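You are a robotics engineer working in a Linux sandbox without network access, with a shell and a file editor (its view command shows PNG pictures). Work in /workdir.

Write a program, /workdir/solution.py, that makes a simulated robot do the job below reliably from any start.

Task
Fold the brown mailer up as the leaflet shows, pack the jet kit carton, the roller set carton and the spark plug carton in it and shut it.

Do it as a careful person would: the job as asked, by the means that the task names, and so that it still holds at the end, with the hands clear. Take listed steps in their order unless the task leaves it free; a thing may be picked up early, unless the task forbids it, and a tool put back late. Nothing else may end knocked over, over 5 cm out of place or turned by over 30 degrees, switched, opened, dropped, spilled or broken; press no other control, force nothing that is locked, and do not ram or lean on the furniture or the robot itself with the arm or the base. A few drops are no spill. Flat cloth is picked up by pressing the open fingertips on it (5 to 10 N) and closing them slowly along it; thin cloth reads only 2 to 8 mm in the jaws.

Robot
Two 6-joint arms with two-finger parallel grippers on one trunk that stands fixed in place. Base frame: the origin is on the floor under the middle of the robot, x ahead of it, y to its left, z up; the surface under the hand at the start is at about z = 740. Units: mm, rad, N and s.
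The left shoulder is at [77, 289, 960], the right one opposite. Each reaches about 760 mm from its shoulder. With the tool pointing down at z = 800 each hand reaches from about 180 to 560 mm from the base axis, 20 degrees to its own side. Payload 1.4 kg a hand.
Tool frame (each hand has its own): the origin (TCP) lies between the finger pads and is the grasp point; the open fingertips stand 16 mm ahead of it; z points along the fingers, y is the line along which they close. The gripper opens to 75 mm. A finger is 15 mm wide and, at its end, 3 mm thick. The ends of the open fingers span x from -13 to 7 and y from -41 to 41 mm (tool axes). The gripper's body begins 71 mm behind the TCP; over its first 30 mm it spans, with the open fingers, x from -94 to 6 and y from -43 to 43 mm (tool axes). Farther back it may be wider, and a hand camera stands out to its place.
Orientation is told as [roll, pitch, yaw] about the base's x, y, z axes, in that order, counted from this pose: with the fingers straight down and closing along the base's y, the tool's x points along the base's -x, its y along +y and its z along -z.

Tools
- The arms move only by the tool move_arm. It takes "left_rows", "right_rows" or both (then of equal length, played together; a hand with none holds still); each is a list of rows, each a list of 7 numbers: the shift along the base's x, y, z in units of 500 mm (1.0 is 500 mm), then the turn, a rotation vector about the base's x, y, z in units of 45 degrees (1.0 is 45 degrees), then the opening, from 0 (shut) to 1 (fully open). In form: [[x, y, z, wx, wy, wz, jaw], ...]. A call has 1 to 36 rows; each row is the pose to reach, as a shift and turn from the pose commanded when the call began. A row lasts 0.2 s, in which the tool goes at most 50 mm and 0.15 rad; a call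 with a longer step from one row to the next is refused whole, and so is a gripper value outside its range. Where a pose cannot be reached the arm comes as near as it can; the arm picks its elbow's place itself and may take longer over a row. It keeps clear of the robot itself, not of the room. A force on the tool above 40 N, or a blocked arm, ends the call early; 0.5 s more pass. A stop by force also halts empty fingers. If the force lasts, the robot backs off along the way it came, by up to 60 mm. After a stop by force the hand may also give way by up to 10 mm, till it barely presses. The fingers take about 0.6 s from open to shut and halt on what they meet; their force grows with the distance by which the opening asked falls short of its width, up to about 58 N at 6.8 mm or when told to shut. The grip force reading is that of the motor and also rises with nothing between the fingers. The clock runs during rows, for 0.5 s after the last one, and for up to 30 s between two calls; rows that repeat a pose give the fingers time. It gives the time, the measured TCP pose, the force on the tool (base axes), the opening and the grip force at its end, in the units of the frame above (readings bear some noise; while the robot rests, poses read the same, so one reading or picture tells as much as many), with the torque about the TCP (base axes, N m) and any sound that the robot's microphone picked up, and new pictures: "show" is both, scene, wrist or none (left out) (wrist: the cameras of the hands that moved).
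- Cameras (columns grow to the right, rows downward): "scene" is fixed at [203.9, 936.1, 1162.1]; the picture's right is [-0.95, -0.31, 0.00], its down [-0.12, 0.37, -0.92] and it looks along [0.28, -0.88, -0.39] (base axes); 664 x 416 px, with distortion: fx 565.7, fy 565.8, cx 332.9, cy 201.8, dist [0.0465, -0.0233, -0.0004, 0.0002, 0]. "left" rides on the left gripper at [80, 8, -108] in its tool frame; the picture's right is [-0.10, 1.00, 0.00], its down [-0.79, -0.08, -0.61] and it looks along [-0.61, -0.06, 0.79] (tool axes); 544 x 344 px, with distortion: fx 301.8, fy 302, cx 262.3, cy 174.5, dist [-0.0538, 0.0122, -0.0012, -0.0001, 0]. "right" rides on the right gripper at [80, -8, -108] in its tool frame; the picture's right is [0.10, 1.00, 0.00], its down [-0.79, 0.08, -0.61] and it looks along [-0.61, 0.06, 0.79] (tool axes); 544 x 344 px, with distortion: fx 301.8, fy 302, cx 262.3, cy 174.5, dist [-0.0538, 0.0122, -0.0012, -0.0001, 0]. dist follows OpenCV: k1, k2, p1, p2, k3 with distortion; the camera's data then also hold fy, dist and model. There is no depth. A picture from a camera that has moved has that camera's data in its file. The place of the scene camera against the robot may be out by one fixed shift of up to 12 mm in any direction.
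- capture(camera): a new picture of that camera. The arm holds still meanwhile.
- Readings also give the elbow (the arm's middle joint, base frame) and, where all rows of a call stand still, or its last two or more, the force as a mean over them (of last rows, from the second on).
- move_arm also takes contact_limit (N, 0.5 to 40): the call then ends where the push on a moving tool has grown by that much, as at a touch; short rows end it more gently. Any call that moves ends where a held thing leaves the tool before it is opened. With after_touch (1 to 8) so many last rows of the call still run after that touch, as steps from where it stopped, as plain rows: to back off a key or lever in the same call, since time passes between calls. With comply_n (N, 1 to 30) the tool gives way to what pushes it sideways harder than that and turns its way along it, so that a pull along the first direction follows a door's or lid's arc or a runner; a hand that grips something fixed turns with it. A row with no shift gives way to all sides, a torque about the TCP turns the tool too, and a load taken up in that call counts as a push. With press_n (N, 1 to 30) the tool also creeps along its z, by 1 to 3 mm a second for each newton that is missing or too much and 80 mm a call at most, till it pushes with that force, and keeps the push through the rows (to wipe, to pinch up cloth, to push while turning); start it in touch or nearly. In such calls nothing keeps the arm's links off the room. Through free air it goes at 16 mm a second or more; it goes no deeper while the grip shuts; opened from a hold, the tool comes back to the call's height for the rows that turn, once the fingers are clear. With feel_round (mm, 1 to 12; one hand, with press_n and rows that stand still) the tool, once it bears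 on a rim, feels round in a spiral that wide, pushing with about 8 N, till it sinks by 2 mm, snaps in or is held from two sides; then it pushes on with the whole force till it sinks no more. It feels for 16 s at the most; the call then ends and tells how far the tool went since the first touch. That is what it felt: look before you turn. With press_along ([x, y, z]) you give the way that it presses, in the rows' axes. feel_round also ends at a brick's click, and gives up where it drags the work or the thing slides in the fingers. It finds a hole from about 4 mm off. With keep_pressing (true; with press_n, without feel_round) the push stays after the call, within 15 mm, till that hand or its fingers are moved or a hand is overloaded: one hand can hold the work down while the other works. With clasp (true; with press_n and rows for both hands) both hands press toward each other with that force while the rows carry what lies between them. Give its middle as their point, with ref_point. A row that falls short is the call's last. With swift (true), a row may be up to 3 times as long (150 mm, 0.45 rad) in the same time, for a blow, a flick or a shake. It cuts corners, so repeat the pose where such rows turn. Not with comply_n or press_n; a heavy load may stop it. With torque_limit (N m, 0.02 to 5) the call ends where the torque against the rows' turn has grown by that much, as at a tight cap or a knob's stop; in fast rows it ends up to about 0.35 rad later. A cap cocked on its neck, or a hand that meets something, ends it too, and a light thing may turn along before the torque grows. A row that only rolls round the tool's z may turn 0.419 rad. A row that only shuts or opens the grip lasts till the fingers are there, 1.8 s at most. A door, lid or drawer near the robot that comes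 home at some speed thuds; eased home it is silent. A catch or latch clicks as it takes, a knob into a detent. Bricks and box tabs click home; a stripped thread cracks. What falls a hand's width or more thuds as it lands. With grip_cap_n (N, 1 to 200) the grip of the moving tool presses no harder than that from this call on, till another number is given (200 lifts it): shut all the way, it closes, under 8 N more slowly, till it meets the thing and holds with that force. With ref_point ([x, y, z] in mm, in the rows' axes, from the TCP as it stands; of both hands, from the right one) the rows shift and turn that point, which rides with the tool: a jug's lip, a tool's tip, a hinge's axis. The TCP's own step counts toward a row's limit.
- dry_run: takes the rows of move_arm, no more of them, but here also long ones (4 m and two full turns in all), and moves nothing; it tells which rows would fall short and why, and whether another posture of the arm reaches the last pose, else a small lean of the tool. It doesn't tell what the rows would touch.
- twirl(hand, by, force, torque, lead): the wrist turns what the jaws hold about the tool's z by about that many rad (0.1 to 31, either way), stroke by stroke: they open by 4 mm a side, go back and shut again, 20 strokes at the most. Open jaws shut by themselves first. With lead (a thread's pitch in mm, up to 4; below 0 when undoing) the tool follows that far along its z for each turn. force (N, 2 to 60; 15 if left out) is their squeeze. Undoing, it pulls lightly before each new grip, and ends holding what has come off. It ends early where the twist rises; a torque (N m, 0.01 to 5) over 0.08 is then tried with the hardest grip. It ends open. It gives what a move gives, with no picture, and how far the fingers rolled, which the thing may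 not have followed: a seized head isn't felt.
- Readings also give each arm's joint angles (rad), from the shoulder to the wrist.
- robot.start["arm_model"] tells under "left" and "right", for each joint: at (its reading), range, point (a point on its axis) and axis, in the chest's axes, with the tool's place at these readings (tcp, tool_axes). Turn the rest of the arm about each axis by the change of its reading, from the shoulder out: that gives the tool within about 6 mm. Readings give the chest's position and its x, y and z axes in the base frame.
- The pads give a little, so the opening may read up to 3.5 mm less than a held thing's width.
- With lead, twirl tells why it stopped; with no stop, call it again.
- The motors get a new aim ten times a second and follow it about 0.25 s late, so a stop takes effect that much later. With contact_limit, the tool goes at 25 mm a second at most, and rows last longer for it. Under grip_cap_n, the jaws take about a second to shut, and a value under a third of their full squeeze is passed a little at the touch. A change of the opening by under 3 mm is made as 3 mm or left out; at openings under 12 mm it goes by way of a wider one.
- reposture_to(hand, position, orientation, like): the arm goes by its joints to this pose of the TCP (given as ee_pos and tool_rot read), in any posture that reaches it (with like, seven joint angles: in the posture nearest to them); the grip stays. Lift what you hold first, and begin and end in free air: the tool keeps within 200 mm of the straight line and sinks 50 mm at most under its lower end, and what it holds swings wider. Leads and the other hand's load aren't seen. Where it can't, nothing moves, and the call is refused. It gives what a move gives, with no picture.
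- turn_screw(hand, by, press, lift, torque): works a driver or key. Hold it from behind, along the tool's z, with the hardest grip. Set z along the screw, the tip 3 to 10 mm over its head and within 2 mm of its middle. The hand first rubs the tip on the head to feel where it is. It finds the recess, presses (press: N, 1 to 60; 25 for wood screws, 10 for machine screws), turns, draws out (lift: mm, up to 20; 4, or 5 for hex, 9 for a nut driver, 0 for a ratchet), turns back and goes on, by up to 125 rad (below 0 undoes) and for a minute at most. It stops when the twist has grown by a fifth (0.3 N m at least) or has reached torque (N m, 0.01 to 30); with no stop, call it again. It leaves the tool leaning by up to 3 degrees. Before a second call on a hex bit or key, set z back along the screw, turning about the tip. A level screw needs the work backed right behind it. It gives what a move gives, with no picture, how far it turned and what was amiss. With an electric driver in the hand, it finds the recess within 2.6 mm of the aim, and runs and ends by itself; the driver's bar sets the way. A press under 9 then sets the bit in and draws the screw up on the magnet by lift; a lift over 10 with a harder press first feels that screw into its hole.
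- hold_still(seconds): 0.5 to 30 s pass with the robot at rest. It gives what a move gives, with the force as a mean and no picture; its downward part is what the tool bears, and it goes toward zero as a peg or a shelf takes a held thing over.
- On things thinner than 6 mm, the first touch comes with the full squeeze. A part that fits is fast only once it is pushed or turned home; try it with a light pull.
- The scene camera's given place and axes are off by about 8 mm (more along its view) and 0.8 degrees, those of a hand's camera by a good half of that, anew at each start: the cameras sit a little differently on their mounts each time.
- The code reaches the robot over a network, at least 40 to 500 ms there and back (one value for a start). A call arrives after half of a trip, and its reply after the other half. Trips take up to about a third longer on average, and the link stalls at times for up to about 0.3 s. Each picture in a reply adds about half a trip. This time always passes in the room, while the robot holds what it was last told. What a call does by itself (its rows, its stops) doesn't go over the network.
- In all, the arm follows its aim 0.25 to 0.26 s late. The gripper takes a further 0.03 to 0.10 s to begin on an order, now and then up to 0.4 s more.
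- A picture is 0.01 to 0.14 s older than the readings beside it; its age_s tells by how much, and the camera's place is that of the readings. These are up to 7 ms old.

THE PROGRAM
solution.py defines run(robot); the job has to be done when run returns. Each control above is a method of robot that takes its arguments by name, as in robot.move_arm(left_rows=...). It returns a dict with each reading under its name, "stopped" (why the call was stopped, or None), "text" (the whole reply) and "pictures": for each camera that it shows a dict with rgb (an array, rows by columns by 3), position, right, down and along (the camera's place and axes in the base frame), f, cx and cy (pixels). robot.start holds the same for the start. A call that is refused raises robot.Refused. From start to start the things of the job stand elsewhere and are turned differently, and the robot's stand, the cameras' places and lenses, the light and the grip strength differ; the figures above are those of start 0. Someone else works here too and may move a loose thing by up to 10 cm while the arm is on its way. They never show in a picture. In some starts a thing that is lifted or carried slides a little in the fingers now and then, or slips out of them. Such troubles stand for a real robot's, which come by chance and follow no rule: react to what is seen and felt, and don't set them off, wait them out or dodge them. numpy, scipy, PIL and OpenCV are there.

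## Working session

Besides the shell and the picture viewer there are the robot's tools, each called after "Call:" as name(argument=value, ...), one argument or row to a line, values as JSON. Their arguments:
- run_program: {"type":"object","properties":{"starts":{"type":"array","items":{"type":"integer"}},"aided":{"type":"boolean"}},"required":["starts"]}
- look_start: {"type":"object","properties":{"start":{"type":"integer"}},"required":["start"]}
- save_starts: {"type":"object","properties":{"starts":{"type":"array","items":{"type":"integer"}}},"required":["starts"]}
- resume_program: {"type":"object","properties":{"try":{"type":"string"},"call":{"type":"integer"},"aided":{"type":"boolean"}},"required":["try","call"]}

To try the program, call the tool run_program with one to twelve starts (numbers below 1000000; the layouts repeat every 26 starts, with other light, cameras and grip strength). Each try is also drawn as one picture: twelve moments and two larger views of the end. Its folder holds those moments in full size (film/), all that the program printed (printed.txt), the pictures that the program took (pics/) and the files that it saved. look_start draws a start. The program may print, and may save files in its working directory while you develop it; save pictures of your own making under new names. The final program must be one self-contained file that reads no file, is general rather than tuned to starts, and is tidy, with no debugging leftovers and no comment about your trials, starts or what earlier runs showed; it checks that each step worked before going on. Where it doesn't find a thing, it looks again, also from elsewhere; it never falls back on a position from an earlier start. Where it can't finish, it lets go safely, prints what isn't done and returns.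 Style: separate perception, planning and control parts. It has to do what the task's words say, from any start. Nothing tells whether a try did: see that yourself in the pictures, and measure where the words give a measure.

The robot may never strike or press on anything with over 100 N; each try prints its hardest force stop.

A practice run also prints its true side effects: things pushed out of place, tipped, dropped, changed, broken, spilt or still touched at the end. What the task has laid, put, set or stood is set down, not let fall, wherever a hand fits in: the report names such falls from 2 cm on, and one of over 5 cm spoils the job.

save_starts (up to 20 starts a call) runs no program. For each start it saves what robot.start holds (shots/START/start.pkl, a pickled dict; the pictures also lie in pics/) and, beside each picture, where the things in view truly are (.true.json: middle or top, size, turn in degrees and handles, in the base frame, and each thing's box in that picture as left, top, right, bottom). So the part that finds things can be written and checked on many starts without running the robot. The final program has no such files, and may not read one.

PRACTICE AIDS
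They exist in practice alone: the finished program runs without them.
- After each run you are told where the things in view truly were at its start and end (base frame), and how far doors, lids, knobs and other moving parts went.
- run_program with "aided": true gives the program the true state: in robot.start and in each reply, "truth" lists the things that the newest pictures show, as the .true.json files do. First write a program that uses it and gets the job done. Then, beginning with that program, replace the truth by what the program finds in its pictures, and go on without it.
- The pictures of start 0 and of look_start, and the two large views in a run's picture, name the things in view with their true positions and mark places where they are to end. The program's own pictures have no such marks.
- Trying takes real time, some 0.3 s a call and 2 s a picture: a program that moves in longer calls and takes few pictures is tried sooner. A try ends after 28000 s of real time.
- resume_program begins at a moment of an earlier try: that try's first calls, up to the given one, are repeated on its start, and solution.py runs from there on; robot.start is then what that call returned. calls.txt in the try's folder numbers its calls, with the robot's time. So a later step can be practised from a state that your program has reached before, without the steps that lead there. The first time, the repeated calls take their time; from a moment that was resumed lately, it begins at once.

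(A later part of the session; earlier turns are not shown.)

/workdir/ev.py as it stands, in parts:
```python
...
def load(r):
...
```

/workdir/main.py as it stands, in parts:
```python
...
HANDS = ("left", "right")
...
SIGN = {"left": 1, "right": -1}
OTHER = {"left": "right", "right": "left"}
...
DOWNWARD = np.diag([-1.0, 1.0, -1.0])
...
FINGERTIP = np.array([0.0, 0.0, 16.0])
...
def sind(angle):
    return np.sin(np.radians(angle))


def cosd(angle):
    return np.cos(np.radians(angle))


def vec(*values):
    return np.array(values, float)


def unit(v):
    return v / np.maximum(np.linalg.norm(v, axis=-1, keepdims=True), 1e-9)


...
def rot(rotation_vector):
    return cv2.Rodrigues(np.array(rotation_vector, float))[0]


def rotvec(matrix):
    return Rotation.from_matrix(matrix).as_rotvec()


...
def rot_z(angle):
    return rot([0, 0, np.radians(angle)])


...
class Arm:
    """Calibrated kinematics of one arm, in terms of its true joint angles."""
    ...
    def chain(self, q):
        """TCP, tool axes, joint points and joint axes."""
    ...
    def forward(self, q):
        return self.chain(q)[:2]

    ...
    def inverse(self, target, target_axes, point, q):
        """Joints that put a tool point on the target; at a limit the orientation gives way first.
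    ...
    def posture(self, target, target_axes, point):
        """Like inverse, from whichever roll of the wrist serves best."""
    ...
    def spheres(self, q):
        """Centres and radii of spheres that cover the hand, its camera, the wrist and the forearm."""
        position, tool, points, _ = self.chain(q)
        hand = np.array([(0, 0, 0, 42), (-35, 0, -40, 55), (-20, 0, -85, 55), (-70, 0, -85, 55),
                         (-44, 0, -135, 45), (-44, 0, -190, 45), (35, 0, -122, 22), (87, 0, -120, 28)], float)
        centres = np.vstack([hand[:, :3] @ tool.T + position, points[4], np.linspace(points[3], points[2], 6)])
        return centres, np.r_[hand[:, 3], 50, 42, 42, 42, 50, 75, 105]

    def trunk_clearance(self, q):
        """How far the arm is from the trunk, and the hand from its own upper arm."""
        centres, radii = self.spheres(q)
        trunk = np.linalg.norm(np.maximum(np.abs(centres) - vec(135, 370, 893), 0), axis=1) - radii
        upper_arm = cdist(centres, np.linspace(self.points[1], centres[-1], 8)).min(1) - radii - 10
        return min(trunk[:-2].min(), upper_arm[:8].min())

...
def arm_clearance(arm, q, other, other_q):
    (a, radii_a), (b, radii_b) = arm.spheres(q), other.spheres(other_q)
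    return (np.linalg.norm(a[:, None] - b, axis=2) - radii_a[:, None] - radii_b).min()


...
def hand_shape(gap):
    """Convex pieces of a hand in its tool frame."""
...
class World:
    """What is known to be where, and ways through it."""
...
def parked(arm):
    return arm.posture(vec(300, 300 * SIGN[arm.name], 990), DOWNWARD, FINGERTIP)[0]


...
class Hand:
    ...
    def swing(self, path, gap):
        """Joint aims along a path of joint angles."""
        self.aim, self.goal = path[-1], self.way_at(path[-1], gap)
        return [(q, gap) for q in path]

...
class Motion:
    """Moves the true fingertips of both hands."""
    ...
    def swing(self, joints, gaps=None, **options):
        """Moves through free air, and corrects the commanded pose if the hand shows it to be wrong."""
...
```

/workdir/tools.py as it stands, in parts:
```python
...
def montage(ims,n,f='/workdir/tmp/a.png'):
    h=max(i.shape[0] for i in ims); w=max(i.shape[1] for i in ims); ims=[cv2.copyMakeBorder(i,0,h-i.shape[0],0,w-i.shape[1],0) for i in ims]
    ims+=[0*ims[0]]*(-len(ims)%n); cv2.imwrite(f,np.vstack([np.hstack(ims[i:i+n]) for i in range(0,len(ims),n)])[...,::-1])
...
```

Call:
run_program(
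  starts=[3],
  aided=true,
)

```text
start 3: the program ran to its end; ended at 0 s after 2 calls; force stops 0; side effects: none; picture: runs/063_start3/film.png
truly, at the start (base frame, mm): brown mailer middle [340.0, -64.0, 741.0], turned -94.0 degrees; jet kit carton middle [442.0, 251.0, 748.0], turned 175.0 degrees; brown mailer inside top [344.0, -65.0, 743.0], turned -94.0 degrees; roller set carton middle [390.0, -433.0, 749.0], turned 145.0 degrees; spark plug carton middle [246.0, -427.0, 750.0], turned -69.0 degrees; brown mailer right inner wall middle [327.0, -283.0, 741.0], turned to 0.0 degrees (shut 90.0, open 0.0); brown mailer left front ear middle [252.0, 69.0, 741.0], turned to -0.0 degrees (shut 90.0, open 0.0); brown mailer right wall top middle [329.0, -244.0, 741.0], turned to 0.0 degrees (shut 90.0, open 0.0); brown mailer front wall middle [243.0, -58.0, 741.0], turned to 0.0 degrees (shut 90.0, open 0.0); brown mailer left outer wall middle [349.0, 75.0, 741.0], turned to 0.0 degrees (shut 90.0, open 0.0); brown mailer right outer wall middle [331.0, -204.0, 741.0], turned to 0.0 degrees (shut 90.0, open 0.0); brown mailer left wall top middle [351.0, 115.0, 741.0], turned to 0.0 degrees (shut 90.0, open 0.0); brown mailer right front ear middle [236.0, -186.0, 741.0], turned to -0.0 degrees (shut 90.0, open 0.0); brown mailer right back ear middle [429.0, -198.0, 741.0], turned to 0.0 degrees (shut 90.0, open 0.0); brown mailer left inner wall middle [354.0, 154.0, 741.0], turned to 0.0 degrees (shut 90.0, open 0.0); brown mailer left back ear middle [445.0, 57.0, 741.0], turned to 0.0 degrees (shut 90.0, open 0.0)
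truly, at the end (base frame, mm): brown mailer middle [340.0, -64.0, 741.0], turned -94.0 degrees; jet kit carton middle [442.0, 251.0, 748.0], turned 175.0 degrees; brown mailer inside top [344.0, -65.0, 743.0], turned -94.0 degrees; roller set carton middle [390.0, -433.0, 749.0], turned 145.0 degrees; spark plug carton middle [246.0, -427.0, 750.0], turned -69.0 degrees; brown mailer right inner wall middle [327.0, -283.0, 741.0], turned to 0.0 degrees (shut 90.0, open 0.0); brown mailer left front ear middle [252.0, 69.0, 741.0], turned to -0.0 degrees (shut 90.0, open 0.0); brown mailer right wall top middle [329.0, -244.0, 741.0], turned to 0.0 degrees (shut 90.0, open 0.0); brown mailer front wall middle [243.0, -58.0, 741.0], turned to 0.0 degrees (shut 90.0, open 0.0); brown mailer left outer wall middle [349.0, 75.0, 741.0], turned to 0.0 degrees (shut 90.0, open 0.0); brown mailer right outer wall middle [331.0, -204.0, 741.0], turned to 0.0 degrees (shut 90.0, open 0.0); brown mailer left wall top middle [351.0, 115.0, 741.0], turned to 0.0 degrees (shut 90.0, open 0.0); brown mailer right front ear middle [236.0, -186.0, 741.0], turned to -0.0 degrees (shut 90.0, open 0.0); brown mailer right back ear middle [429.0, -198.0, 741.0], turned to 0.0 degrees (shut 90.0, open 0.0); brown mailer left inner wall middle [354.0, 154.0, 741.0], turned to 0.0 degrees (shut 90.0, open 0.0); brown mailer left back ear middle [445.0, 57.0, 741.0], turned to 0.0 degrees (shut 90.0, open 0.0)
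truly, parts that move: brown mailer right inner wall turns from 90 (shut) to 0 (open) degrees: 0 at the start, 0 to 0 on the way, 0 at the end; brown mailer left front ear turns from 90 (shut) to 0 (open) degrees: -0 at the start, -0 to -0 on the way, -0 at the end; brown mailer right wall top turns from 90 (shut) to 0 (open) degrees: 0 at the start, 0 to 0 on the way, 0 at the end; brown mailer front wall turns from 90 (shut) to 0 (open) degrees: 0 at the start, 0 to 0 on the way, 0 at the end; brown mailer left outer wall turns from 90 (shut) to 0 (open) degrees: 0 at the start, 0 to 0 on the way, 0 at the end; brown mailer right outer wall turns from 90 (shut) to 0 (open) degrees: 0 at the start, 0 to 0 on the way, 0 at the end; brown mailer left wall top turns from 90 (shut) to 0 (open) degrees: 0 at the start, 0 to 0 on the way, 0 at the end; brown mailer right front ear turns from 90 (shut) to 0 (open) degrees: -0 at the start, -0 to -0 on the way, -0 at the end
{'stopped': 'None', 'text': "right hand would fall short: row 3, 4, 5 (row 3: the arm would meet the robot's body; short by 6.0 mm and 0.0 rad; no clear posture reaches the last pose from here; it does with the tool turned by [-0.175, 0.192, -0.07] rad about the base axes)", 'right hand would fall short': "row 3, 4, 5 (row 3: the arm would meet the robot's body; short by 6.0 mm and 0.0 rad; no clear posture reaches the last pose from here; it does with the tool turned by [-0.175, 0.192, -0.07] rad about the base axes)", 'truth': "[{'name': 'brown mailer', 'centre': [340.0, -64.0, 741.0], 'size': [206.0, 123.0, 3.0], 'yaw': -94.0, 'tilt': 0, 'foot_top_z': [740.0, 743.0]}, {'name': 'jet kit carton', 'centre': [442.0, 251.0, 748.0], 'size': [70.0, 46.0, 17.0], 'yaw': 175.0, 'tilt': 0, 'foot_top_z': [740.0, 757.0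]}, {'name': 'brown mailer inside', 'top': [344.0, -65.0, 743.0], 'size': [162.0, 96.0], 'yaw': -94.0}, {'name': 'roller set carton', 'centre': [390.0, -433.0, 749.0], 'size': [62.0, 44.0, 19.0], 'yaw': 145.0, 'tilt': 0, 'foot_top_z': [740.0, 759.0]}, {'name': 'spark plug carton', 'centre': [246.0, -427.0, 750.0], 'size': [84.0, 24.0, 21.0], 'yaw': -69.0, 'tilt': 0, 'foot_top_z': [740.0, 761.0]}, {'name': 'brown ", 'pictures': '{}'}
0.1 {'stopped': 'None', 'text': 'right hand would fall short: row 2 (row 2: the arm would meet the other arm; short by 147.0 mm and 0.0 rad; no clear posture reaches the last pose from here; it does with the tool turned by [0.175, 0.192, 0.07] rad about the base axes)', 'right hand would fall short': 'row 2 (row 2: the arm would meet the other arm; short by 147.0 mm and 0.0 rad; no clear posture reaches the last pose from here; it does with the tool turned by [0.175, 0.192, 0.07] rad about the base axes)', 'truth': "[{'name': 'brown mailer', 'centre': [340.0, -64.0, 741.0], 'size': [206.0, 123.0, 3.0], 'yaw': -94.0, 'tilt': 0, 'foot_top_z': [740.0, 743.0]}, {'name': 'jet kit carton', 'centre': [442.0, 251.0, 748.0], 'size': [70.0, 46.0, 17.0], 'yaw': 175.0, 'tilt': 0, 'foot_top_z': [740.0, 757.0]}, {'name': 'brown mailer inside', 'top': [344.0, -65.0, 743.0], 'size': [162.0, 96.0], 'yaw': -94.0}, {'name': 'roller set carton', 'centre': [390.0, -433.0, 749.0], 'size': [62.0, 44.0, 19.0], 'yaw': 145.0, 'tilt': 0, 'foot_top_z': [740.0, 759.0]}, {'name': 'spark plug carton', 'centre': [246.0, -427.0, 750.0], 'size': [84.0, 24.0, 21.0], 'yaw': -69.0, 'tilt': 0, 'foot_top_z': [740.0, 761.0]}, {'name': 'brown ", 'pictures': '{}'}
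```

```bash
cd /workdir && cat > solution.py <<'EOF'
import sys; sys.path.insert(0,'/workdir')
from main import *
import time,pickle
def run(robot):
    w=World(); m=Motion(robot,w); A={h:m.arms[h].nominal for h in HANDS}; rng=np.random.default_rng(0); D=[]
    def q_now(h): return np.array(m.reading[h+'_joint angles'])[Arm.JOINTS]
    def rows(h,Q,g):
        p0,T0=m.hands[h].commanded
        return [np.r_[(p-p0)/500,rotvec(T@T0.T)/(np.pi/4),g].tolist() for p,T in map(A[h].forward,Q)]
    def ask(kind,Q,G):
        try: t=robot.dry_run(**{h+'_rows':rows(h,Q[h],G[h]) for h in Q})['text']
        except robot.Refused as e: t='REF '+str(e)
        D.append((kind,Q,G,t))
    def axes():
        a=rng.uniform(0,360); return rot(np.radians(rng.uniform(0,60))*vec(cosd(a),sind(a),0))@rot_z(rng.uniform(-150,150))@DOWNWARD
    def line(h,a,b,T):
        q,miss=A[h].posture(a,T,FINGERTIP); Q=[]
        for p in np.linspace(a,b,28):
            if miss>.3: return
            q,miss=A[h].inverse(p,T,FINGERTIP,q); Q.append(q)
        return np.r_[np.linspace(q_now(h),Q[0],10)[1:-1],Q]
    for h,N in (('right',1100),('left',400)):
        o=OTHER[h]; m.swing({h:m.arms[h].posture(vec(400,250*SIGN[h],950),DOWNWARD,FINGERTIP)[0],o:m.arms[o].posture(vec(250,560*SIGN[o],1000),rot_z(50*SIGN[o])@DOWNWARD,FINGERTIP)[0] if o=='left' else parked(m.arms[o])})
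        n=len(D)
        while len(D)<n+N:
            b=rng.uniform([0,-150,745],[350,600,1050 if rng.random()<.3 else 820])*[1,SIGN[h],1]; T=axes(); q,miss=A[h].posture(b,T,FINGERTIP)
            if miss>.3 or not -25<A[h].trunk_clearance(q)<5: continue
            d=unit(vec(max(b[0]-100,1),SIGN[h]*max(SIGN[h]*b[1]-340,0),0)); Q=line(h,b+90*d,b,T)
            if Q is not None and min(map(A[h].trunk_clearance,Q[:9]))>35: ask('body',{h:Q},{h:rng.choice([0,.5,1.])})
    m.swing({h:parked(m.arms[h]) for h in HANDS}); n=len(D)
    while len(D)<n+900:
        c=rng.uniform([280,-80,760],[480,80,980]); P={h:c+rng.uniform([-90,0,-50],[90,130,50])*[1,SIGN[h],1] for h in HANDS}; T={h:axes() for h in HANDS}
        q={h:A[h].posture(P[h],T[h],FINGERTIP) for h in HANDS}
        if max(x[1] for x in q.values())>.3 or not -60<arm_clearance(A['left'],q['left'][0],A['right'],q['right'][0])<-25: continue
        Q={h:line(h,P[h]+vec(0,60*SIGN[h],0),P[h],T[h]) for h in HANDS}
        if all(x is not None for x in Q.values()): ask('arms',Q,{h:rng.choice([0,.5,1.]) for h in HANDS})
    pickle.dump((A,D),open('guard.pkl','wb')); print(len(D),sum('meet' in d[3] for d in D),sum('REF' in d[3] for d in D),D[-1][3][:600])
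EOF
```

```text
(no output)
```

Call:
run_program(
  starts=[3],
  aided=true,
)

```text
start 3: the program ran to its end; ended at 511 s after 2403 calls; force stops 0; side effects: none; picture: runs/064_start3/film.png
truly, at the start (base frame, mm): brown mailer middle [340.0, -64.0, 741.0], turned -94.0 degrees; jet kit carton middle [442.0, 251.0, 748.0], turned 175.0 degrees; brown mailer inside top [344.0, -65.0, 743.0], turned -94.0 degrees; roller set carton middle [390.0, -433.0, 749.0], turned 145.0 degrees; spark plug carton middle [246.0, -427.0, 750.0], turned -69.0 degrees; brown mailer right inner wall middle [327.0, -283.0, 741.0], turned to 0.0 degrees (shut 90.0, open 0.0); brown mailer left front ear middle [252.0, 69.0, 741.0], turned to -0.0 degrees (shut 90.0, open 0.0); brown mailer right wall top middle [329.0, -244.0, 741.0], turned to 0.0 degrees (shut 90.0, open 0.0); brown mailer front wall middle [243.0, -58.0, 741.0], turned to 0.0 degrees (shut 90.0, open 0.0); brown mailer left outer wall middle [349.0, 75.0, 741.0], turned to 0.0 degrees (shut 90.0, open 0.0); brown mailer right outer wall middle [331.0, -204.0, 741.0], turned to 0.0 degrees (shut 90.0, open 0.0); brown mailer left wall top middle [351.0, 115.0, 741.0], turned to 0.0 degrees (shut 90.0, open 0.0); brown mailer right front ear middle [236.0, -186.0, 741.0], turned to -0.0 degrees (shut 90.0, open 0.0); brown mailer right back ear middle [429.0, -198.0, 741.0], turned to 0.0 degrees (shut 90.0, open 0.0); brown mailer left inner wall middle [354.0, 154.0, 741.0], turned to 0.0 degrees (shut 90.0, open 0.0); brown mailer left back ear middle [445.0, 57.0, 741.0], turned to 0.0 degrees (shut 90.0, open 0.0)
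truly, at the end (base frame, mm): brown mailer middle [340.0, -64.0, 741.0], turned -94.0 degrees; jet kit carton middle [442.0, 251.0, 748.0], turned 175.0 degrees; brown mailer inside top [344.0, -65.0, 743.0], turned -94.0 degrees; roller set carton middle [390.0, -433.0, 749.0], turned 145.0 degrees; spark plug carton middle [246.0, -427.0, 750.0], turned -69.0 degrees; brown mailer right inner wall middle [327.0, -283.0, 741.0], turned to 0.0 degrees (shut 90.0, open 0.0); brown mailer right wall top middle [329.0, -244.0, 741.0], turned to 0.0 degrees (shut 90.0, open 0.0); brown mailer right outer wall middle [331.0, -204.0, 741.0], turned to 0.0 degrees (shut 90.0, open 0.0); brown mailer right front ear middle [236.0, -186.0, 741.0], turned to -0.0 degrees (shut 90.0, open 0.0); brown mailer left inner wall middle [354.0, 154.0, 741.0], turned to 0.0 degrees (shut 90.0, open 0.0); brown mailer right back ear middle [429.0, -198.0, 741.0], turned to 0.0 degrees (shut 90.0, open 0.0); brown mailer left wall top middle [351.0, 115.0, 741.0], turned to 0.0 degrees (shut 90.0, open 0.0); brown mailer left outer wall middle [349.0, 75.0, 741.0], turned to 0.0 degrees (shut 90.0, open 0.0); brown mailer left front ear middle [252.0, 69.0, 741.0], turned to -0.0 degrees (shut 90.0, open 0.0); brown mailer front wall middle [243.0, -58.0, 741.0], turned to 0.0 degrees (shut 90.0, open 0.0); brown mailer right lid wing middle [527.0, -196.0, 741.0], turned to 0.0 degrees (shut 90.0, open 0.0)
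truly, parts that move: brown mailer right inner wall turns from 90 (shut) to 0 (open) degrees: 0 at the start, 0 to 0 on the way, 0 at the end; brown mailer left front ear turns from 90 (shut) to 0 (open) degrees: -0 at the start, -0 to -0 on the way, -0 at the end; brown mailer right wall top turns from 90 (shut) to 0 (open) degrees: 0 at the start, 0 to 0 on the way, 0 at the end; brown mailer front wall turns from 90 (shut) to 0 (open) degrees: 0 at the start, 0 to 0 on the way, 0 at the end; brown mailer left outer wall turns from 90 (shut) to 0 (open) degrees: 0 at the start, 0 to 0 on the way, 0 at the end; brown mailer right outer wall turns from 90 (shut) to 0 (open) degrees: 0 at the start, 0 to 0 on the way, 0 at the end; brown mailer left wall top turns from 90 (shut) to 0 (open) degrees: 0 at the start, 0 to 0 on the way, 0 at the end; brown mailer right front ear turns from 90 (shut) to 0 (open) degrees: -0 at the start, -0 to -0 on the way, -0 at the end
2400 1223 0 every row is in reach
```

```bash
cd /workdir && cat > g1.py <<'EOF'
from tools import *
from collections import Counter
A,D=pickle.load(open('runs/064_start3/guard.pkl','rb'))
def first(t):
    f=re.findall(r'\(row (\d+): ([^;]*); short by ([\d.]+)',t); return min([(int(r),w,float(s)) for r,w,s in f]) if f else (99,'',0)
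B=[];F=[]  # boundary / free samples
for k,Q,G,t in D:
    r,w,s=first(t)
    if k!='body': continue
    h=list(Q)[0]; q=Q[h]
    if r==99: F.append((h,q[-1],G[h]))
    elif r>10 and 'body' in w: B.append((h,(q[r-1]+q[r-2])/2,G[h]))
if __name__=='__main__':
    print(Counter((k,first(t)[1],first(t)[0]>10) for k,Q,G,t in D))
    R=[]
    for h,q,g in B:
        c,r=A[h].spheres(q); e=np.maximum(np.abs(c)-vec(135,370,893),0); d=(np.linalg.norm(e,axis=1)-r)[:-2]; i=d.argmin(); R.append((i,d[i],*(e[i]>0),A[h].trunk_clearance(q)<d[i]-.01))
    R=np.array(R)
    for key,n in sorted(Counter(map(tuple,R[:,[0,2,3,4,5]].astype(int).tolist())).items()):
        if n>5: print(key,n,np.percentile(R[(R[:,[0,2,3,4,5]]==key).all(1),1],(0,10,50,90,100)))
    print('free',np.percentile([A[h].trunk_clearance(q) for h,q,g in F],(0,10,50,90)))
EOF
python3 g1.py
```

```text
Counter({('body', "the arm would meet the robot's body", True): 1084, ('arms', '', True): 812, ('body', '', True): 358, ('arms', 'the arm would meet the other arm', False): 57, ('body', "the arm would meet the robot's body", False): 48, ('arms', "the arm would meet the robot's body", False): 28, ('body', 'joint 6 at its end (1 is at the shoulder)', False): 7, ('body', 'the arm would meet the other arm', False): 3, ('arms', "the arm would meet the robot's body", True): 2, ('arms', 'the arm would meet the other arm', True): 1})
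(0, 0, 1, 0, 0) 37 [16.3 24.3 50.9 62.6 74.9]
(0, 0, 1, 1, 0) 11 [-7.4  0.8 11.4 23.1 29.1]
(0, 1, 0, 0, 0) 198 [-10.2   0.8  19.4  28.5  39.2]
(0, 1, 0, 1, 0) 12 [-10.   -1.6   6.1  13.3  13.5]
(0, 1, 1, 0, 0) 43 [-4.1 12.3 32.8 53.6 66.2]
(1, 0, 1, 0, 0) 7 [54.5 54.6 65.5 68.9 70.9]
(1, 1, 0, 0, 0) 52 [ 5.1 21.7 30.6 37.8 41.7]
(1, 1, 0, 1, 0) 10 [-1.   0.2 13.  20.3 32.9]
(1, 1, 1, 0, 0) 23 [28.  34.5 47.4 66.4 73.8]
(2, 1, 0, 0, 0) 21 [26.4 32.3 35.1 38.9 41.8]
(2, 1, 0, 1, 0) 14 [-4.4 23.5 28.5 34.  35.9]
(2, 1, 1, 0, 0) 21 [21.8 28.6 51.5 66.  77. ]
(2, 1, 1, 1, 0) 12 [-4.5  7.8 21.7 49.2 65. ]
(3, 1, 0, 0, 0) 89 [-4.6 20.8 30.5 38.4 42.9]
(3, 1, 0, 1, 0) 28 [ 3.   7.1 21.4 28.  34.4]
(3, 1, 1, 0, 0) 13 [37.4 38.7 50.9 65.2 69.5]
(3, 1, 1, 1, 0) 10 [22.6 22.7 43.3 46.8 47.5]
(4, 1, 0, 1, 0) 9 [-6.5 -1.  15.  23.7 26.2]
(5, 1, 0, 0, 0) 9 [-9.2 -2.9  2.9 13.7 28.7]
(5, 1, 0, 1, 0) 10 [-18.8 -15.7  -9.6   0.5  25.6]
(7, 0, 0, 1, 0) 37 [-24.9 -20.9  -4.6  14.   27.6]
(7, 0, 1, 0, 0) 49 [-5.8 10.1 43.4 49.2 57.2]
(7, 0, 1, 1, 0) 61 [-18.5  -8.7  14.3  44.6  62.3]
(7, 1, 0, 0, 0) 137 [-19.9   2.8  12.3  20.7  36.7]
(7, 1, 0, 1, 0) 85 [-23.3 -13.5   8.9  26.4  38. ]
(7, 1, 1, 0, 0) 31 [-3.4 10.  30.3 52.4 58. ]
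(7, 1, 1, 1, 0) 14 [-17.   11.2  26.5  48.9  64.9]
free [-24.8 -18.4  -5.4   3.2]
```

```bash
cd /workdir && cat > g2.py <<'EOF'
from g1 import *
from itertools import combinations
def pts(P): return np.unique(np.round([a+t*(b-a) for a,b in combinations(P,2) for t in np.linspace(0,1,7)]),axis=0)
def cloud(g):
    S=[pts(p) for p in hand_shape(g)+WRIST_SHAPE]; return np.vstack(S),np.concatenate([[i]*len(s) for i,s in enumerate(S)])
C={g:cloud(75*g) for g in (0,.5,1)}
def world(S,gap=None):
    o=[]
    for h,q,g in S:
        p,T,P,_=A[h].chain(q); c,l=C[g if gap is None else gap]; o.append(((c@T.T+p)*[1,SIGN[h],1],l,P*[1,SIGN[h],1]))
    return o
def dist(W,x):
    o=[]
    for w,l,P in W:
        e=np.maximum(w-x[:3],0); d=np.linalg.norm(e,axis=1); i=d.argmin(); o.append((d[i]-x[3],l[i],*w[i]))
    return np.array(o)
if __name__=='__main__':
  for gap in (None,1):
    W=world(B,gap); f=least_squares(lambda x:dist(W[::2],x)[:,0],[135,400,893,25],loss='cauchy',f_scale=3,diff_step=1e-3); R=dist(W,f.x); print(f.x,np.percentile(R[:,0],(1,10,25,50,75,90,99)))
  for l in np.unique(R[:,1]): print(int(l),(R[:,1]==l).sum(),np.percentile(R[R[:,1]==l,0],(5,25,50,75,95)))
  im=np.full((560,1200,3),255,np.uint8)
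  for d,l,x,y,z in R:
      c=(255,0,0) if l==13 else (0,0,255)
      cv2.circle(im,(int(y+200),int(400-x)),2,c,-1)
      if y<380: cv2.circle(im,(int(x+750),int(1200-z)),2,c,-1)
  montage([im],1)
EOF
python3 g2.py
```

```text
[199.6 463.  969.8   0. ] [-0. -0. -0. -0. -0. -0. -0.]
[202.7 473.4 961.7   0. ] [-0. -0. -0. -0. -0. -0. -0.]
0 868 [-0. -0. -0. -0. -0.]
1 56 [-0. -0. -0. -0. -0.]
3 1 [-0. -0. -0. -0. -0.]
6 16 [-0. -0. -0. -0. -0.]
11 58 [-0. -0. -0. -0. -0.]
12 82 [-0. -0. -0. -0. -0.]
13 3 [-0. -0. -0. -0. -0.]
```

View /workdir/tmp/a.png

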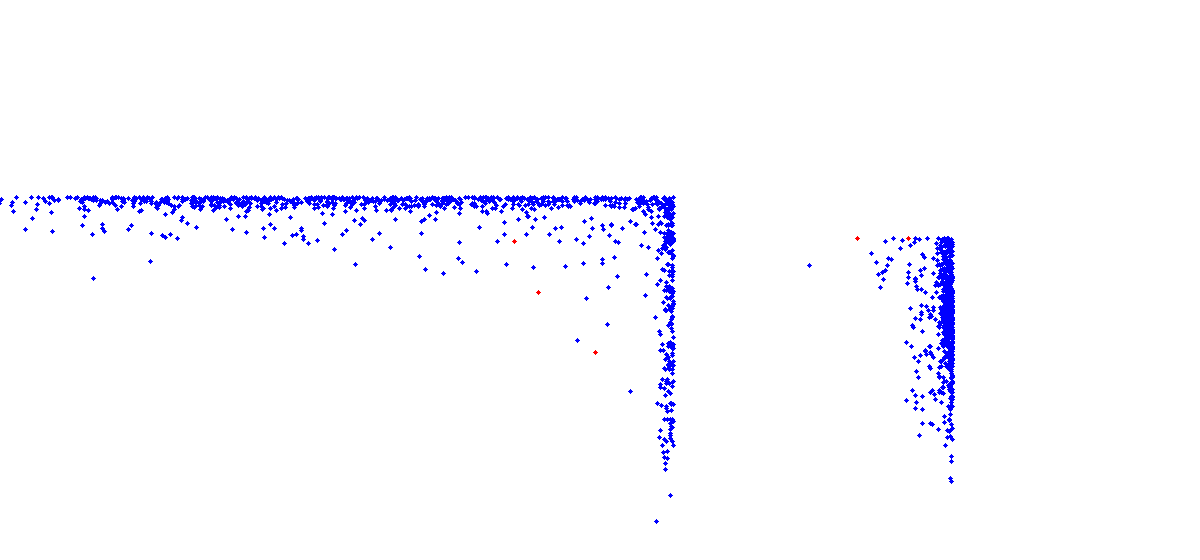

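```bash
cd /workdir && sed -i 's/d=np.linalg.norm(e,axis=1); i=/d=np.linalg.norm(e,axis=1)+np.minimum((w-x[:3]).max(1),0); i=/; s/np.full((560,1200,3)/np.full((480,1000,3)/' g2.py && python3 g2.py
```

```text
[179.9 442.5 913.6 -19.4] [-27.  -15.6  -8.    0.3  11.   18.6  36. ]
[182.7 452.2 882.  -22.9] [-19.6  -9.1  -2.2  -0.1   1.5   3.3  53.4]
0 18 [-7.9 -2.7 -0.6  1.6  5.4]
1 149 [-9.7 -0.6  1.7  3.4 44.3]
2 11 [-0.8 -0.5  0.3  0.9  2.1]
3 38 [-1.8 -0.9 -0.2  1.3  5.3]
4 108 [-1.4 -0.6  0.1  0.9  2. ]
5 150 [-1.8 -0.9  0.4  1.3  2.7]
6 149 [-11.7  -2.1   1.4   3.2  43.8]
7 8 [-1.2 -0.2  0.3  0.7  1.7]
8 22 [-0.8 -0.2  0.2  1.1  2.5]
9 112 [-1.7 -0.8 -0.1  0.7  2.6]
10 104 [-1.8 -0.6  0.4  1.7  7.1]
11 15 [-17.5 -15.4 -11.2  -6.9  -6.2]
13 200 [-18.8 -11.1  -7.5  -4.7  -0.3]
```

View /workdir/tmp/a.png

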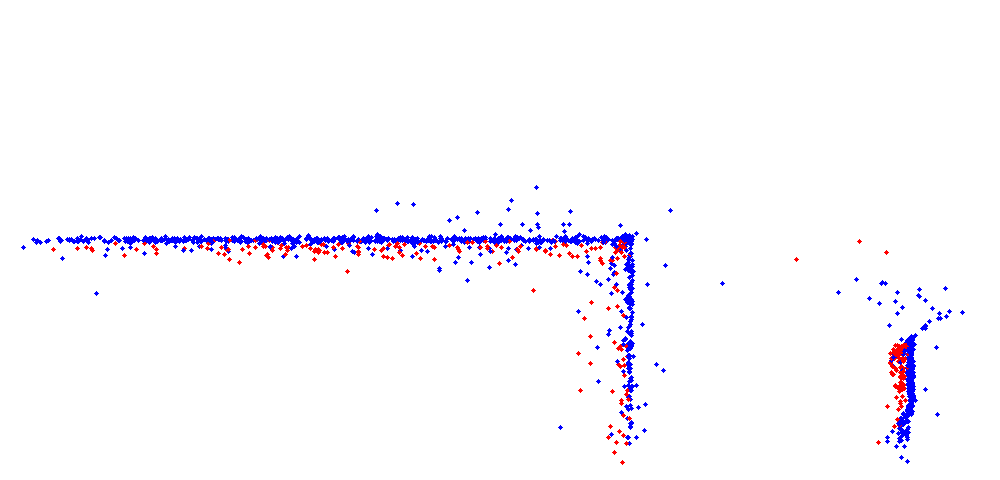

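```bash
cd /workdir && cat > g3.py <<'EOF'
from g1 import *
def edges(P,step=14):
    H=ConvexHull(P); E=set()
    for s,nb,e in zip(H.simplices,H.neighbors,H.equations):
        for k in range(3):
            if e[:3]@H.equations[nb[k],:3]<.9: E.add(tuple(sorted(np.delete(s,k))))
    return np.vstack([np.linspace(P[a],P[b],2+int(np.linalg.norm(P[a]-P[b])/step)) for a,b in E])
HAND=np.unique(np.vstack([edges(p) for p in hand_shape(75)]).round(),axis=0); print(len(HAND))
def prep(S):
    C=[A[h].chain(q) for h,q,g in S]; return [np.array([c[i] for c in C]) for i in range(3)]
def seg(w,a,b):
    d=(b-a)[:,None]; t=np.clip(((w-a[:,None])*d).sum(2)/(d*d).sum(2),0,1); return np.linalg.norm(w-a[:,None]-t[...,None]*d,axis=2)
def dist(S,x):
    p,T,P=S; c=np.vstack([HAND,[(x[7],y,x[8]) for y in(-x[11],x[11])],[(-44,0,z) for z in(-120,-150,-180,-210)],[(u,0,-122) for u in (10,35,60)]]); r=np.r_[0*HAND[:,0],x[9],x[9],[x[10]]*4,[10]*3]
    w=c@T.transpose(0,2,1)+p[:,None]; e=np.abs(w-[0,0,x[3]])-x[:3]
    d=np.stack([np.linalg.norm(np.maximum(e,0),axis=2)+np.minimum(e.max(2),0)-x[4],seg(w,P[:,0]*[1,1,0]+[0,0,850],P[:,0]*[1,1,0]+[0,0,x[12]])-x[5],seg(w,P[:,1],P[:,2])-x[6]],1)-r
    return d
SB,SF=prep(B),prep(F); print(SB[2][0])
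f=least_squares(lambda x:np.r_[dist(SB,x).min((1,2)),np.minimum(dist(SF,x).min((1,2)),0)],[150,420,28,822,10,55,55,85,-120,20,32,5,960],loss='cauchy',f_scale=3,diff_step=1e-3,max_nfev=25)
print(f.x); d=dist(SB,f.x); k=d.min(2).argmin(1); j=np.maximum(d.min(1).argmin(1)-len(HAND),-1); d=d.min((1,2))
for a in range(3):
    for n,m in (('hand',j<0),('cam',(j>=0)&(j<2)),('wrist',j>=2)):
        if (m&(k==a)).any(): print(a,n,(m&(k==a)).sum(),np.percentile(d[m&(k==a)],(0,5,50,95,100)))
print('free',np.percentile(dist(SF,f.x).min((1,2)),(0,1,5)))
EOF
python3 g3.py
```

```text
244
[[  60.1 -300.   919.1]
 [  71.2 -283.3  960. ]
 [ 114.6 -218.4 1212.2]
 [ 230.7  -44.1 1071.7]
 [ 245.9  -21.7  992.3]
 [ 218.1  -56.7  964. ]]
[ 164.5  434.7   38.   825.8   -3.9  -54.8   44.3   91.3 -122.    10.3   23.6   -0.   925.8]
0 hand 842 [-10.5  -2.5  -0.    2.8  60.8]
0 cam 175 [-27.1  -4.6   0.1  11.7  22.5]
0 wrist 11 [-9.  -8.8 -1.8  2.   2.8]
2 hand 24 [-8.4 -3.  -0.4  3.8  9.5]
2 cam 30 [-15.9  -9.3   0.5  15.6  17.1]
2 wrist 2 [3.  3.  3.2 3.3 3.3]
free [-20.7  -6.    0.8]
```

```bash
cd /workdir && cat >> g3.py <<'EOF'
for i in np.argsort(-d)[:40:3]: h,q,g=B[i]; p,T=A[h].forward(q); print(h[0],'%.0f'%d[i],k[i],j[i],p.round(),(p+T@vec(91,0,-122)).round(),q.round(1))
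print((d>6).sum(),(d>15).sum())
EOF
python3 g3.py | tail -15; cat mock.py | head -70
```

```text
r 61 0 -1 [114.  65. 939.] [ -20.   34. 1006.] [1.5 0.3 1.6 1.1 2.  1.2]
r 18 0 1 [  45. -503.  787.] [  95. -401.  888.] [-1.7  0.   2.6  0.2  1.6  0.4]
l 16 0 0 [ 33. 508. 776.] [ 53. 405. 886.] [-1.8  0.2  2.5  0.3  1.5  0.1]
r 15 0 -1 [ 101. -476.  778.] [  71. -390.  900.] [-1.3  0.2  2.5  0.4  1.6 -0.1]
r 14 0 -1 [  10. -458.  794.] [  85. -381.  902.] [-1.5  0.3  2.5  0.6  2.1  0.3]
r 13 2 1 [ 213. -310.  825.] [ 135. -266.  948.] [-0.2 -0.1  2.6  0.7  1.6  0.4]
l 11 0 0 [275.  94. 783.] [161. 116. 881.] [ 0.4  0.3  2.7 -0.4  1.2  1. ]
r 10 0 1 [ 290. -445.  817.] [ 181. -346.  857.] [-0.5 -0.1  2.8 -0.2  1.8  0.2]
r 10 0 1 [   2. -522.  811.] [  21. -388.  880.] [-2.1 -0.   2.7  0.1  1.2 -0. ]
l 9 0 0 [286. 316. 764.] [179. 279. 866.] [-0.4  0.2  2.7 -0.   1.2  0.4]
l 8 2 0 [ 50. 420. 900.] [  99.  346. 1024.] [-2.  -0.4  2.5  1.1  1.4  0.4]
r 8 0 -1 [  45. -508.  789.] [  75. -407.  898.] [-2.1  0.2  2.7  0.2  1.1  0.4]
l 8 2 0 [214. 206. 897.] [109. 253. 996.] [-0.3 -0.2  2.7  0.7  0.7  0.3]
r 8 0 1 [269.  95. 763.] [169. 112. 877.] [ 1.   0.6  2.1 -0.1  1.6  1.8]
47 10
"""kinematics-only stand-in that draws a flat blank and the cartons, fakes the folds and checks clearances: python3 mock.py START [UPTO]"""
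import sys,pickle,os,json,copy
sys.path.insert(0,'/workdir')
import harness as H
from main import *
import main as M; del print
from scipy.spatial import ConvexHull,cKDTree
_S={}
def handpts(gap,h):
    k=(round(gap/5)*5,h)
    if k not in _S:
        cy=8*SIGN[h]; out=[]; rg=np.random.default_rng(0)
        for P in hand_shape(k[0])+[cuboid((-78,-10),(-34,34),(-101,-215)),cuboid((-10,85),(cy-6,cy+6),(-117,-128)),cuboid((72,102),(cy-14,cy+14),(-105,-136))]:
            out+=list(P)
            for t in ConvexHull(P).simplices:
                a,b,c=P[t]; out+=list(rg.dirichlet([.5]*3,int(np.linalg.norm(np.cross(b-a,c-a))/120))@P[t])
        _S[k]=np.array(out)
    return _S[k]
EQ={n:ConvexHull(p.shape).equations for n,p in PANELS.items()}
class Mock:
    class Refused(Exception): pass
    def __init__(s,n):
        s.start=pickle.load(open(f'shots/{n}/start.pkl','rb')); s.r=dict(s.start); s.A={h:Arm(s.start,h) for h in HANDS}; s.c={h:a.read_pose(s.start) for h,a in s.A.items()}; s.n=0
        for a in s.A.values(): a.nominal.MARGIN=(0,0)
        T={t['name']:t for c in('scene','left','right') for t in json.load(open(f'shots/{n}/pics/000_{c}.true.json'))['things']}
        T.setdefault('spark plug carton',dict(centre=[330,-330],yaw=20)); T.setdefault('jet kit carton',dict(centre=[330,450],yaw=70)); m=T['brown mailer']; s.m=Mailer(vec(*m['centre'][:2],wrap(m['yaw']+90)))
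        s.C={k:Carton(k,vec(*T[k+' carton']['centre'][:2],T[k+' carton']['yaw']),v.size,0.) for k,v in CARTONS.items()}; s.held={}; s.warn={}
        s.start['truth']=s.truth(); s.start['pictures']={c:s.capture(c)['pictures'][c] for c in CAMERAS}
    def truth(s):
        F=s.m.frames()
        return [dict(name='brown mailer',centre=[*s.m.pose[:2],741],yaw=s.m.pose[2]-90,tilt=s.m.tilt)]+[dict(name=n,now=a,pivot=F[n][0]@vec(*H.pivot(n),1.5)+F[n][1]) for n,a in s.m.angle.items() if n!='base']
    def note(s,what,d):
        k=(H.where(),what); s.warn[k]=min(s.warn.get(k,99),round(d))
    def check(s,q,gap,moving):
        free=any(f.name=='swing' for f in H.traceback.extract_stack()); X={}
        for h,a in s.A.items():
            p,R=a.forward(q[h]); L=handpts(gap[h],h); X[h]=L@R.T+p
            if h not in moving: continue
            if a.trunk_clearance(q[h])<40: s.note(h[0]+' trunk',a.trunk_clearance(q[h]))
            Y=X[h] if free else X[h][L[:,2]<-25]
            if free and Y[:,2].min()<TABLE+15: s.note(h[0]+' table',Y[:,2].min()-TABLE)
            if free:
                for n,(Q,t) in s.m.frames().items():
                    x=(Y-t)@Q; d=np.hypot(np.maximum((x[:,:2]@EQ[n][:,:2].T+EQ[n][:,2]).max(1),0),x[:,2]-1.5).min()-1.5
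                    if d<12: s.note(h[0]+' '+n,d)
        d=arm_clearance(s.A["left"],q["left"],s.A["right"],q["right"])
        if d<12: s.note('arms',d)
    def move_arm(s,left_rows=None,right_rows=None,**kw):
        r=dict(s.r); r['text']=''; r['stopped']=None; s.n+=1; r['heard']='click' if kw.get('grip_cap_n')==5 else None; R_={h:w for h,w in(('left',left_rows),('right',right_rows)) if w}
        assert len({len(w) for w in R_.values()})==1; N=len(left_rows or right_rows); assert 1<=N<=36
        q={h:np.array(r[h+'_joint angles'])[Arm.JOINTS] for h in HANDS}; gap={h:r[h+'_opening'] for h in HANDS}; c0=dict(s.c)
        for i in range(N):
            for h,rows in R_.items():
                w=rows[i]; p=c0[h][0]+500*np.array(w[:3]); R=rot(np.array(w[3:6])*np.pi/4)@c0[h][1]
                assert np.linalg.norm(p-s.c[h][0])<=50 and np.linalg.norm(rotvec(R@s.c[h][1].T))<=.15 and 0<=w[6]<=1
                q[h],e=s.A[h].nominal.inverse(p,R,np.zeros(3),q[h]); s.c[h]=(p,R); gap[h]=75*w[6]
                if e>3: s.note(h[0]+' ROBOT-IK',-e)
            if i%2 or i==N-1: s.check({h:x+s.A[h].error(x) for h,x in q.items()},gap,R_)
        for h in R_:
            p,R=s.c[h]; r[h+'_ee_pos']=p; r[h+'_tool_rot']=Rotation.from_matrix(R@DOWNWARD).as_euler('xyz'); r[h+'_joint angles']=np.insert(q[h],2,0); tip=p+16*R[:,2]
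            for k,c in s.C.items():
                if h not in s.held and gap[h]<1 and 'grip_cap_n' in kw and np.linalg.norm(tip-place(c.pose,6*UP))<15: s.held[h]=k
            if h in s.held:
                c=s.C[s.held[h]]; s.C[c.name]=c._replace(pose=vec(*tip[:2],np.degrees(np.arctan2(R[1,1],R[0,1]))-90))
                if gap[h]>c.size[1]: del s.held[h]
                else: gap[h]=c.size[1]-1
            r[h+'_opening']=max(gap[h],2)
        r['time']+=.8+.2*N; r['truth']=s.truth(); s.r=r; return r
    def capture(s,camera):
        p=dict(s.start['pictures'][camera]); v=View(camera,dict(s.r,pictures={camera:p}))
```

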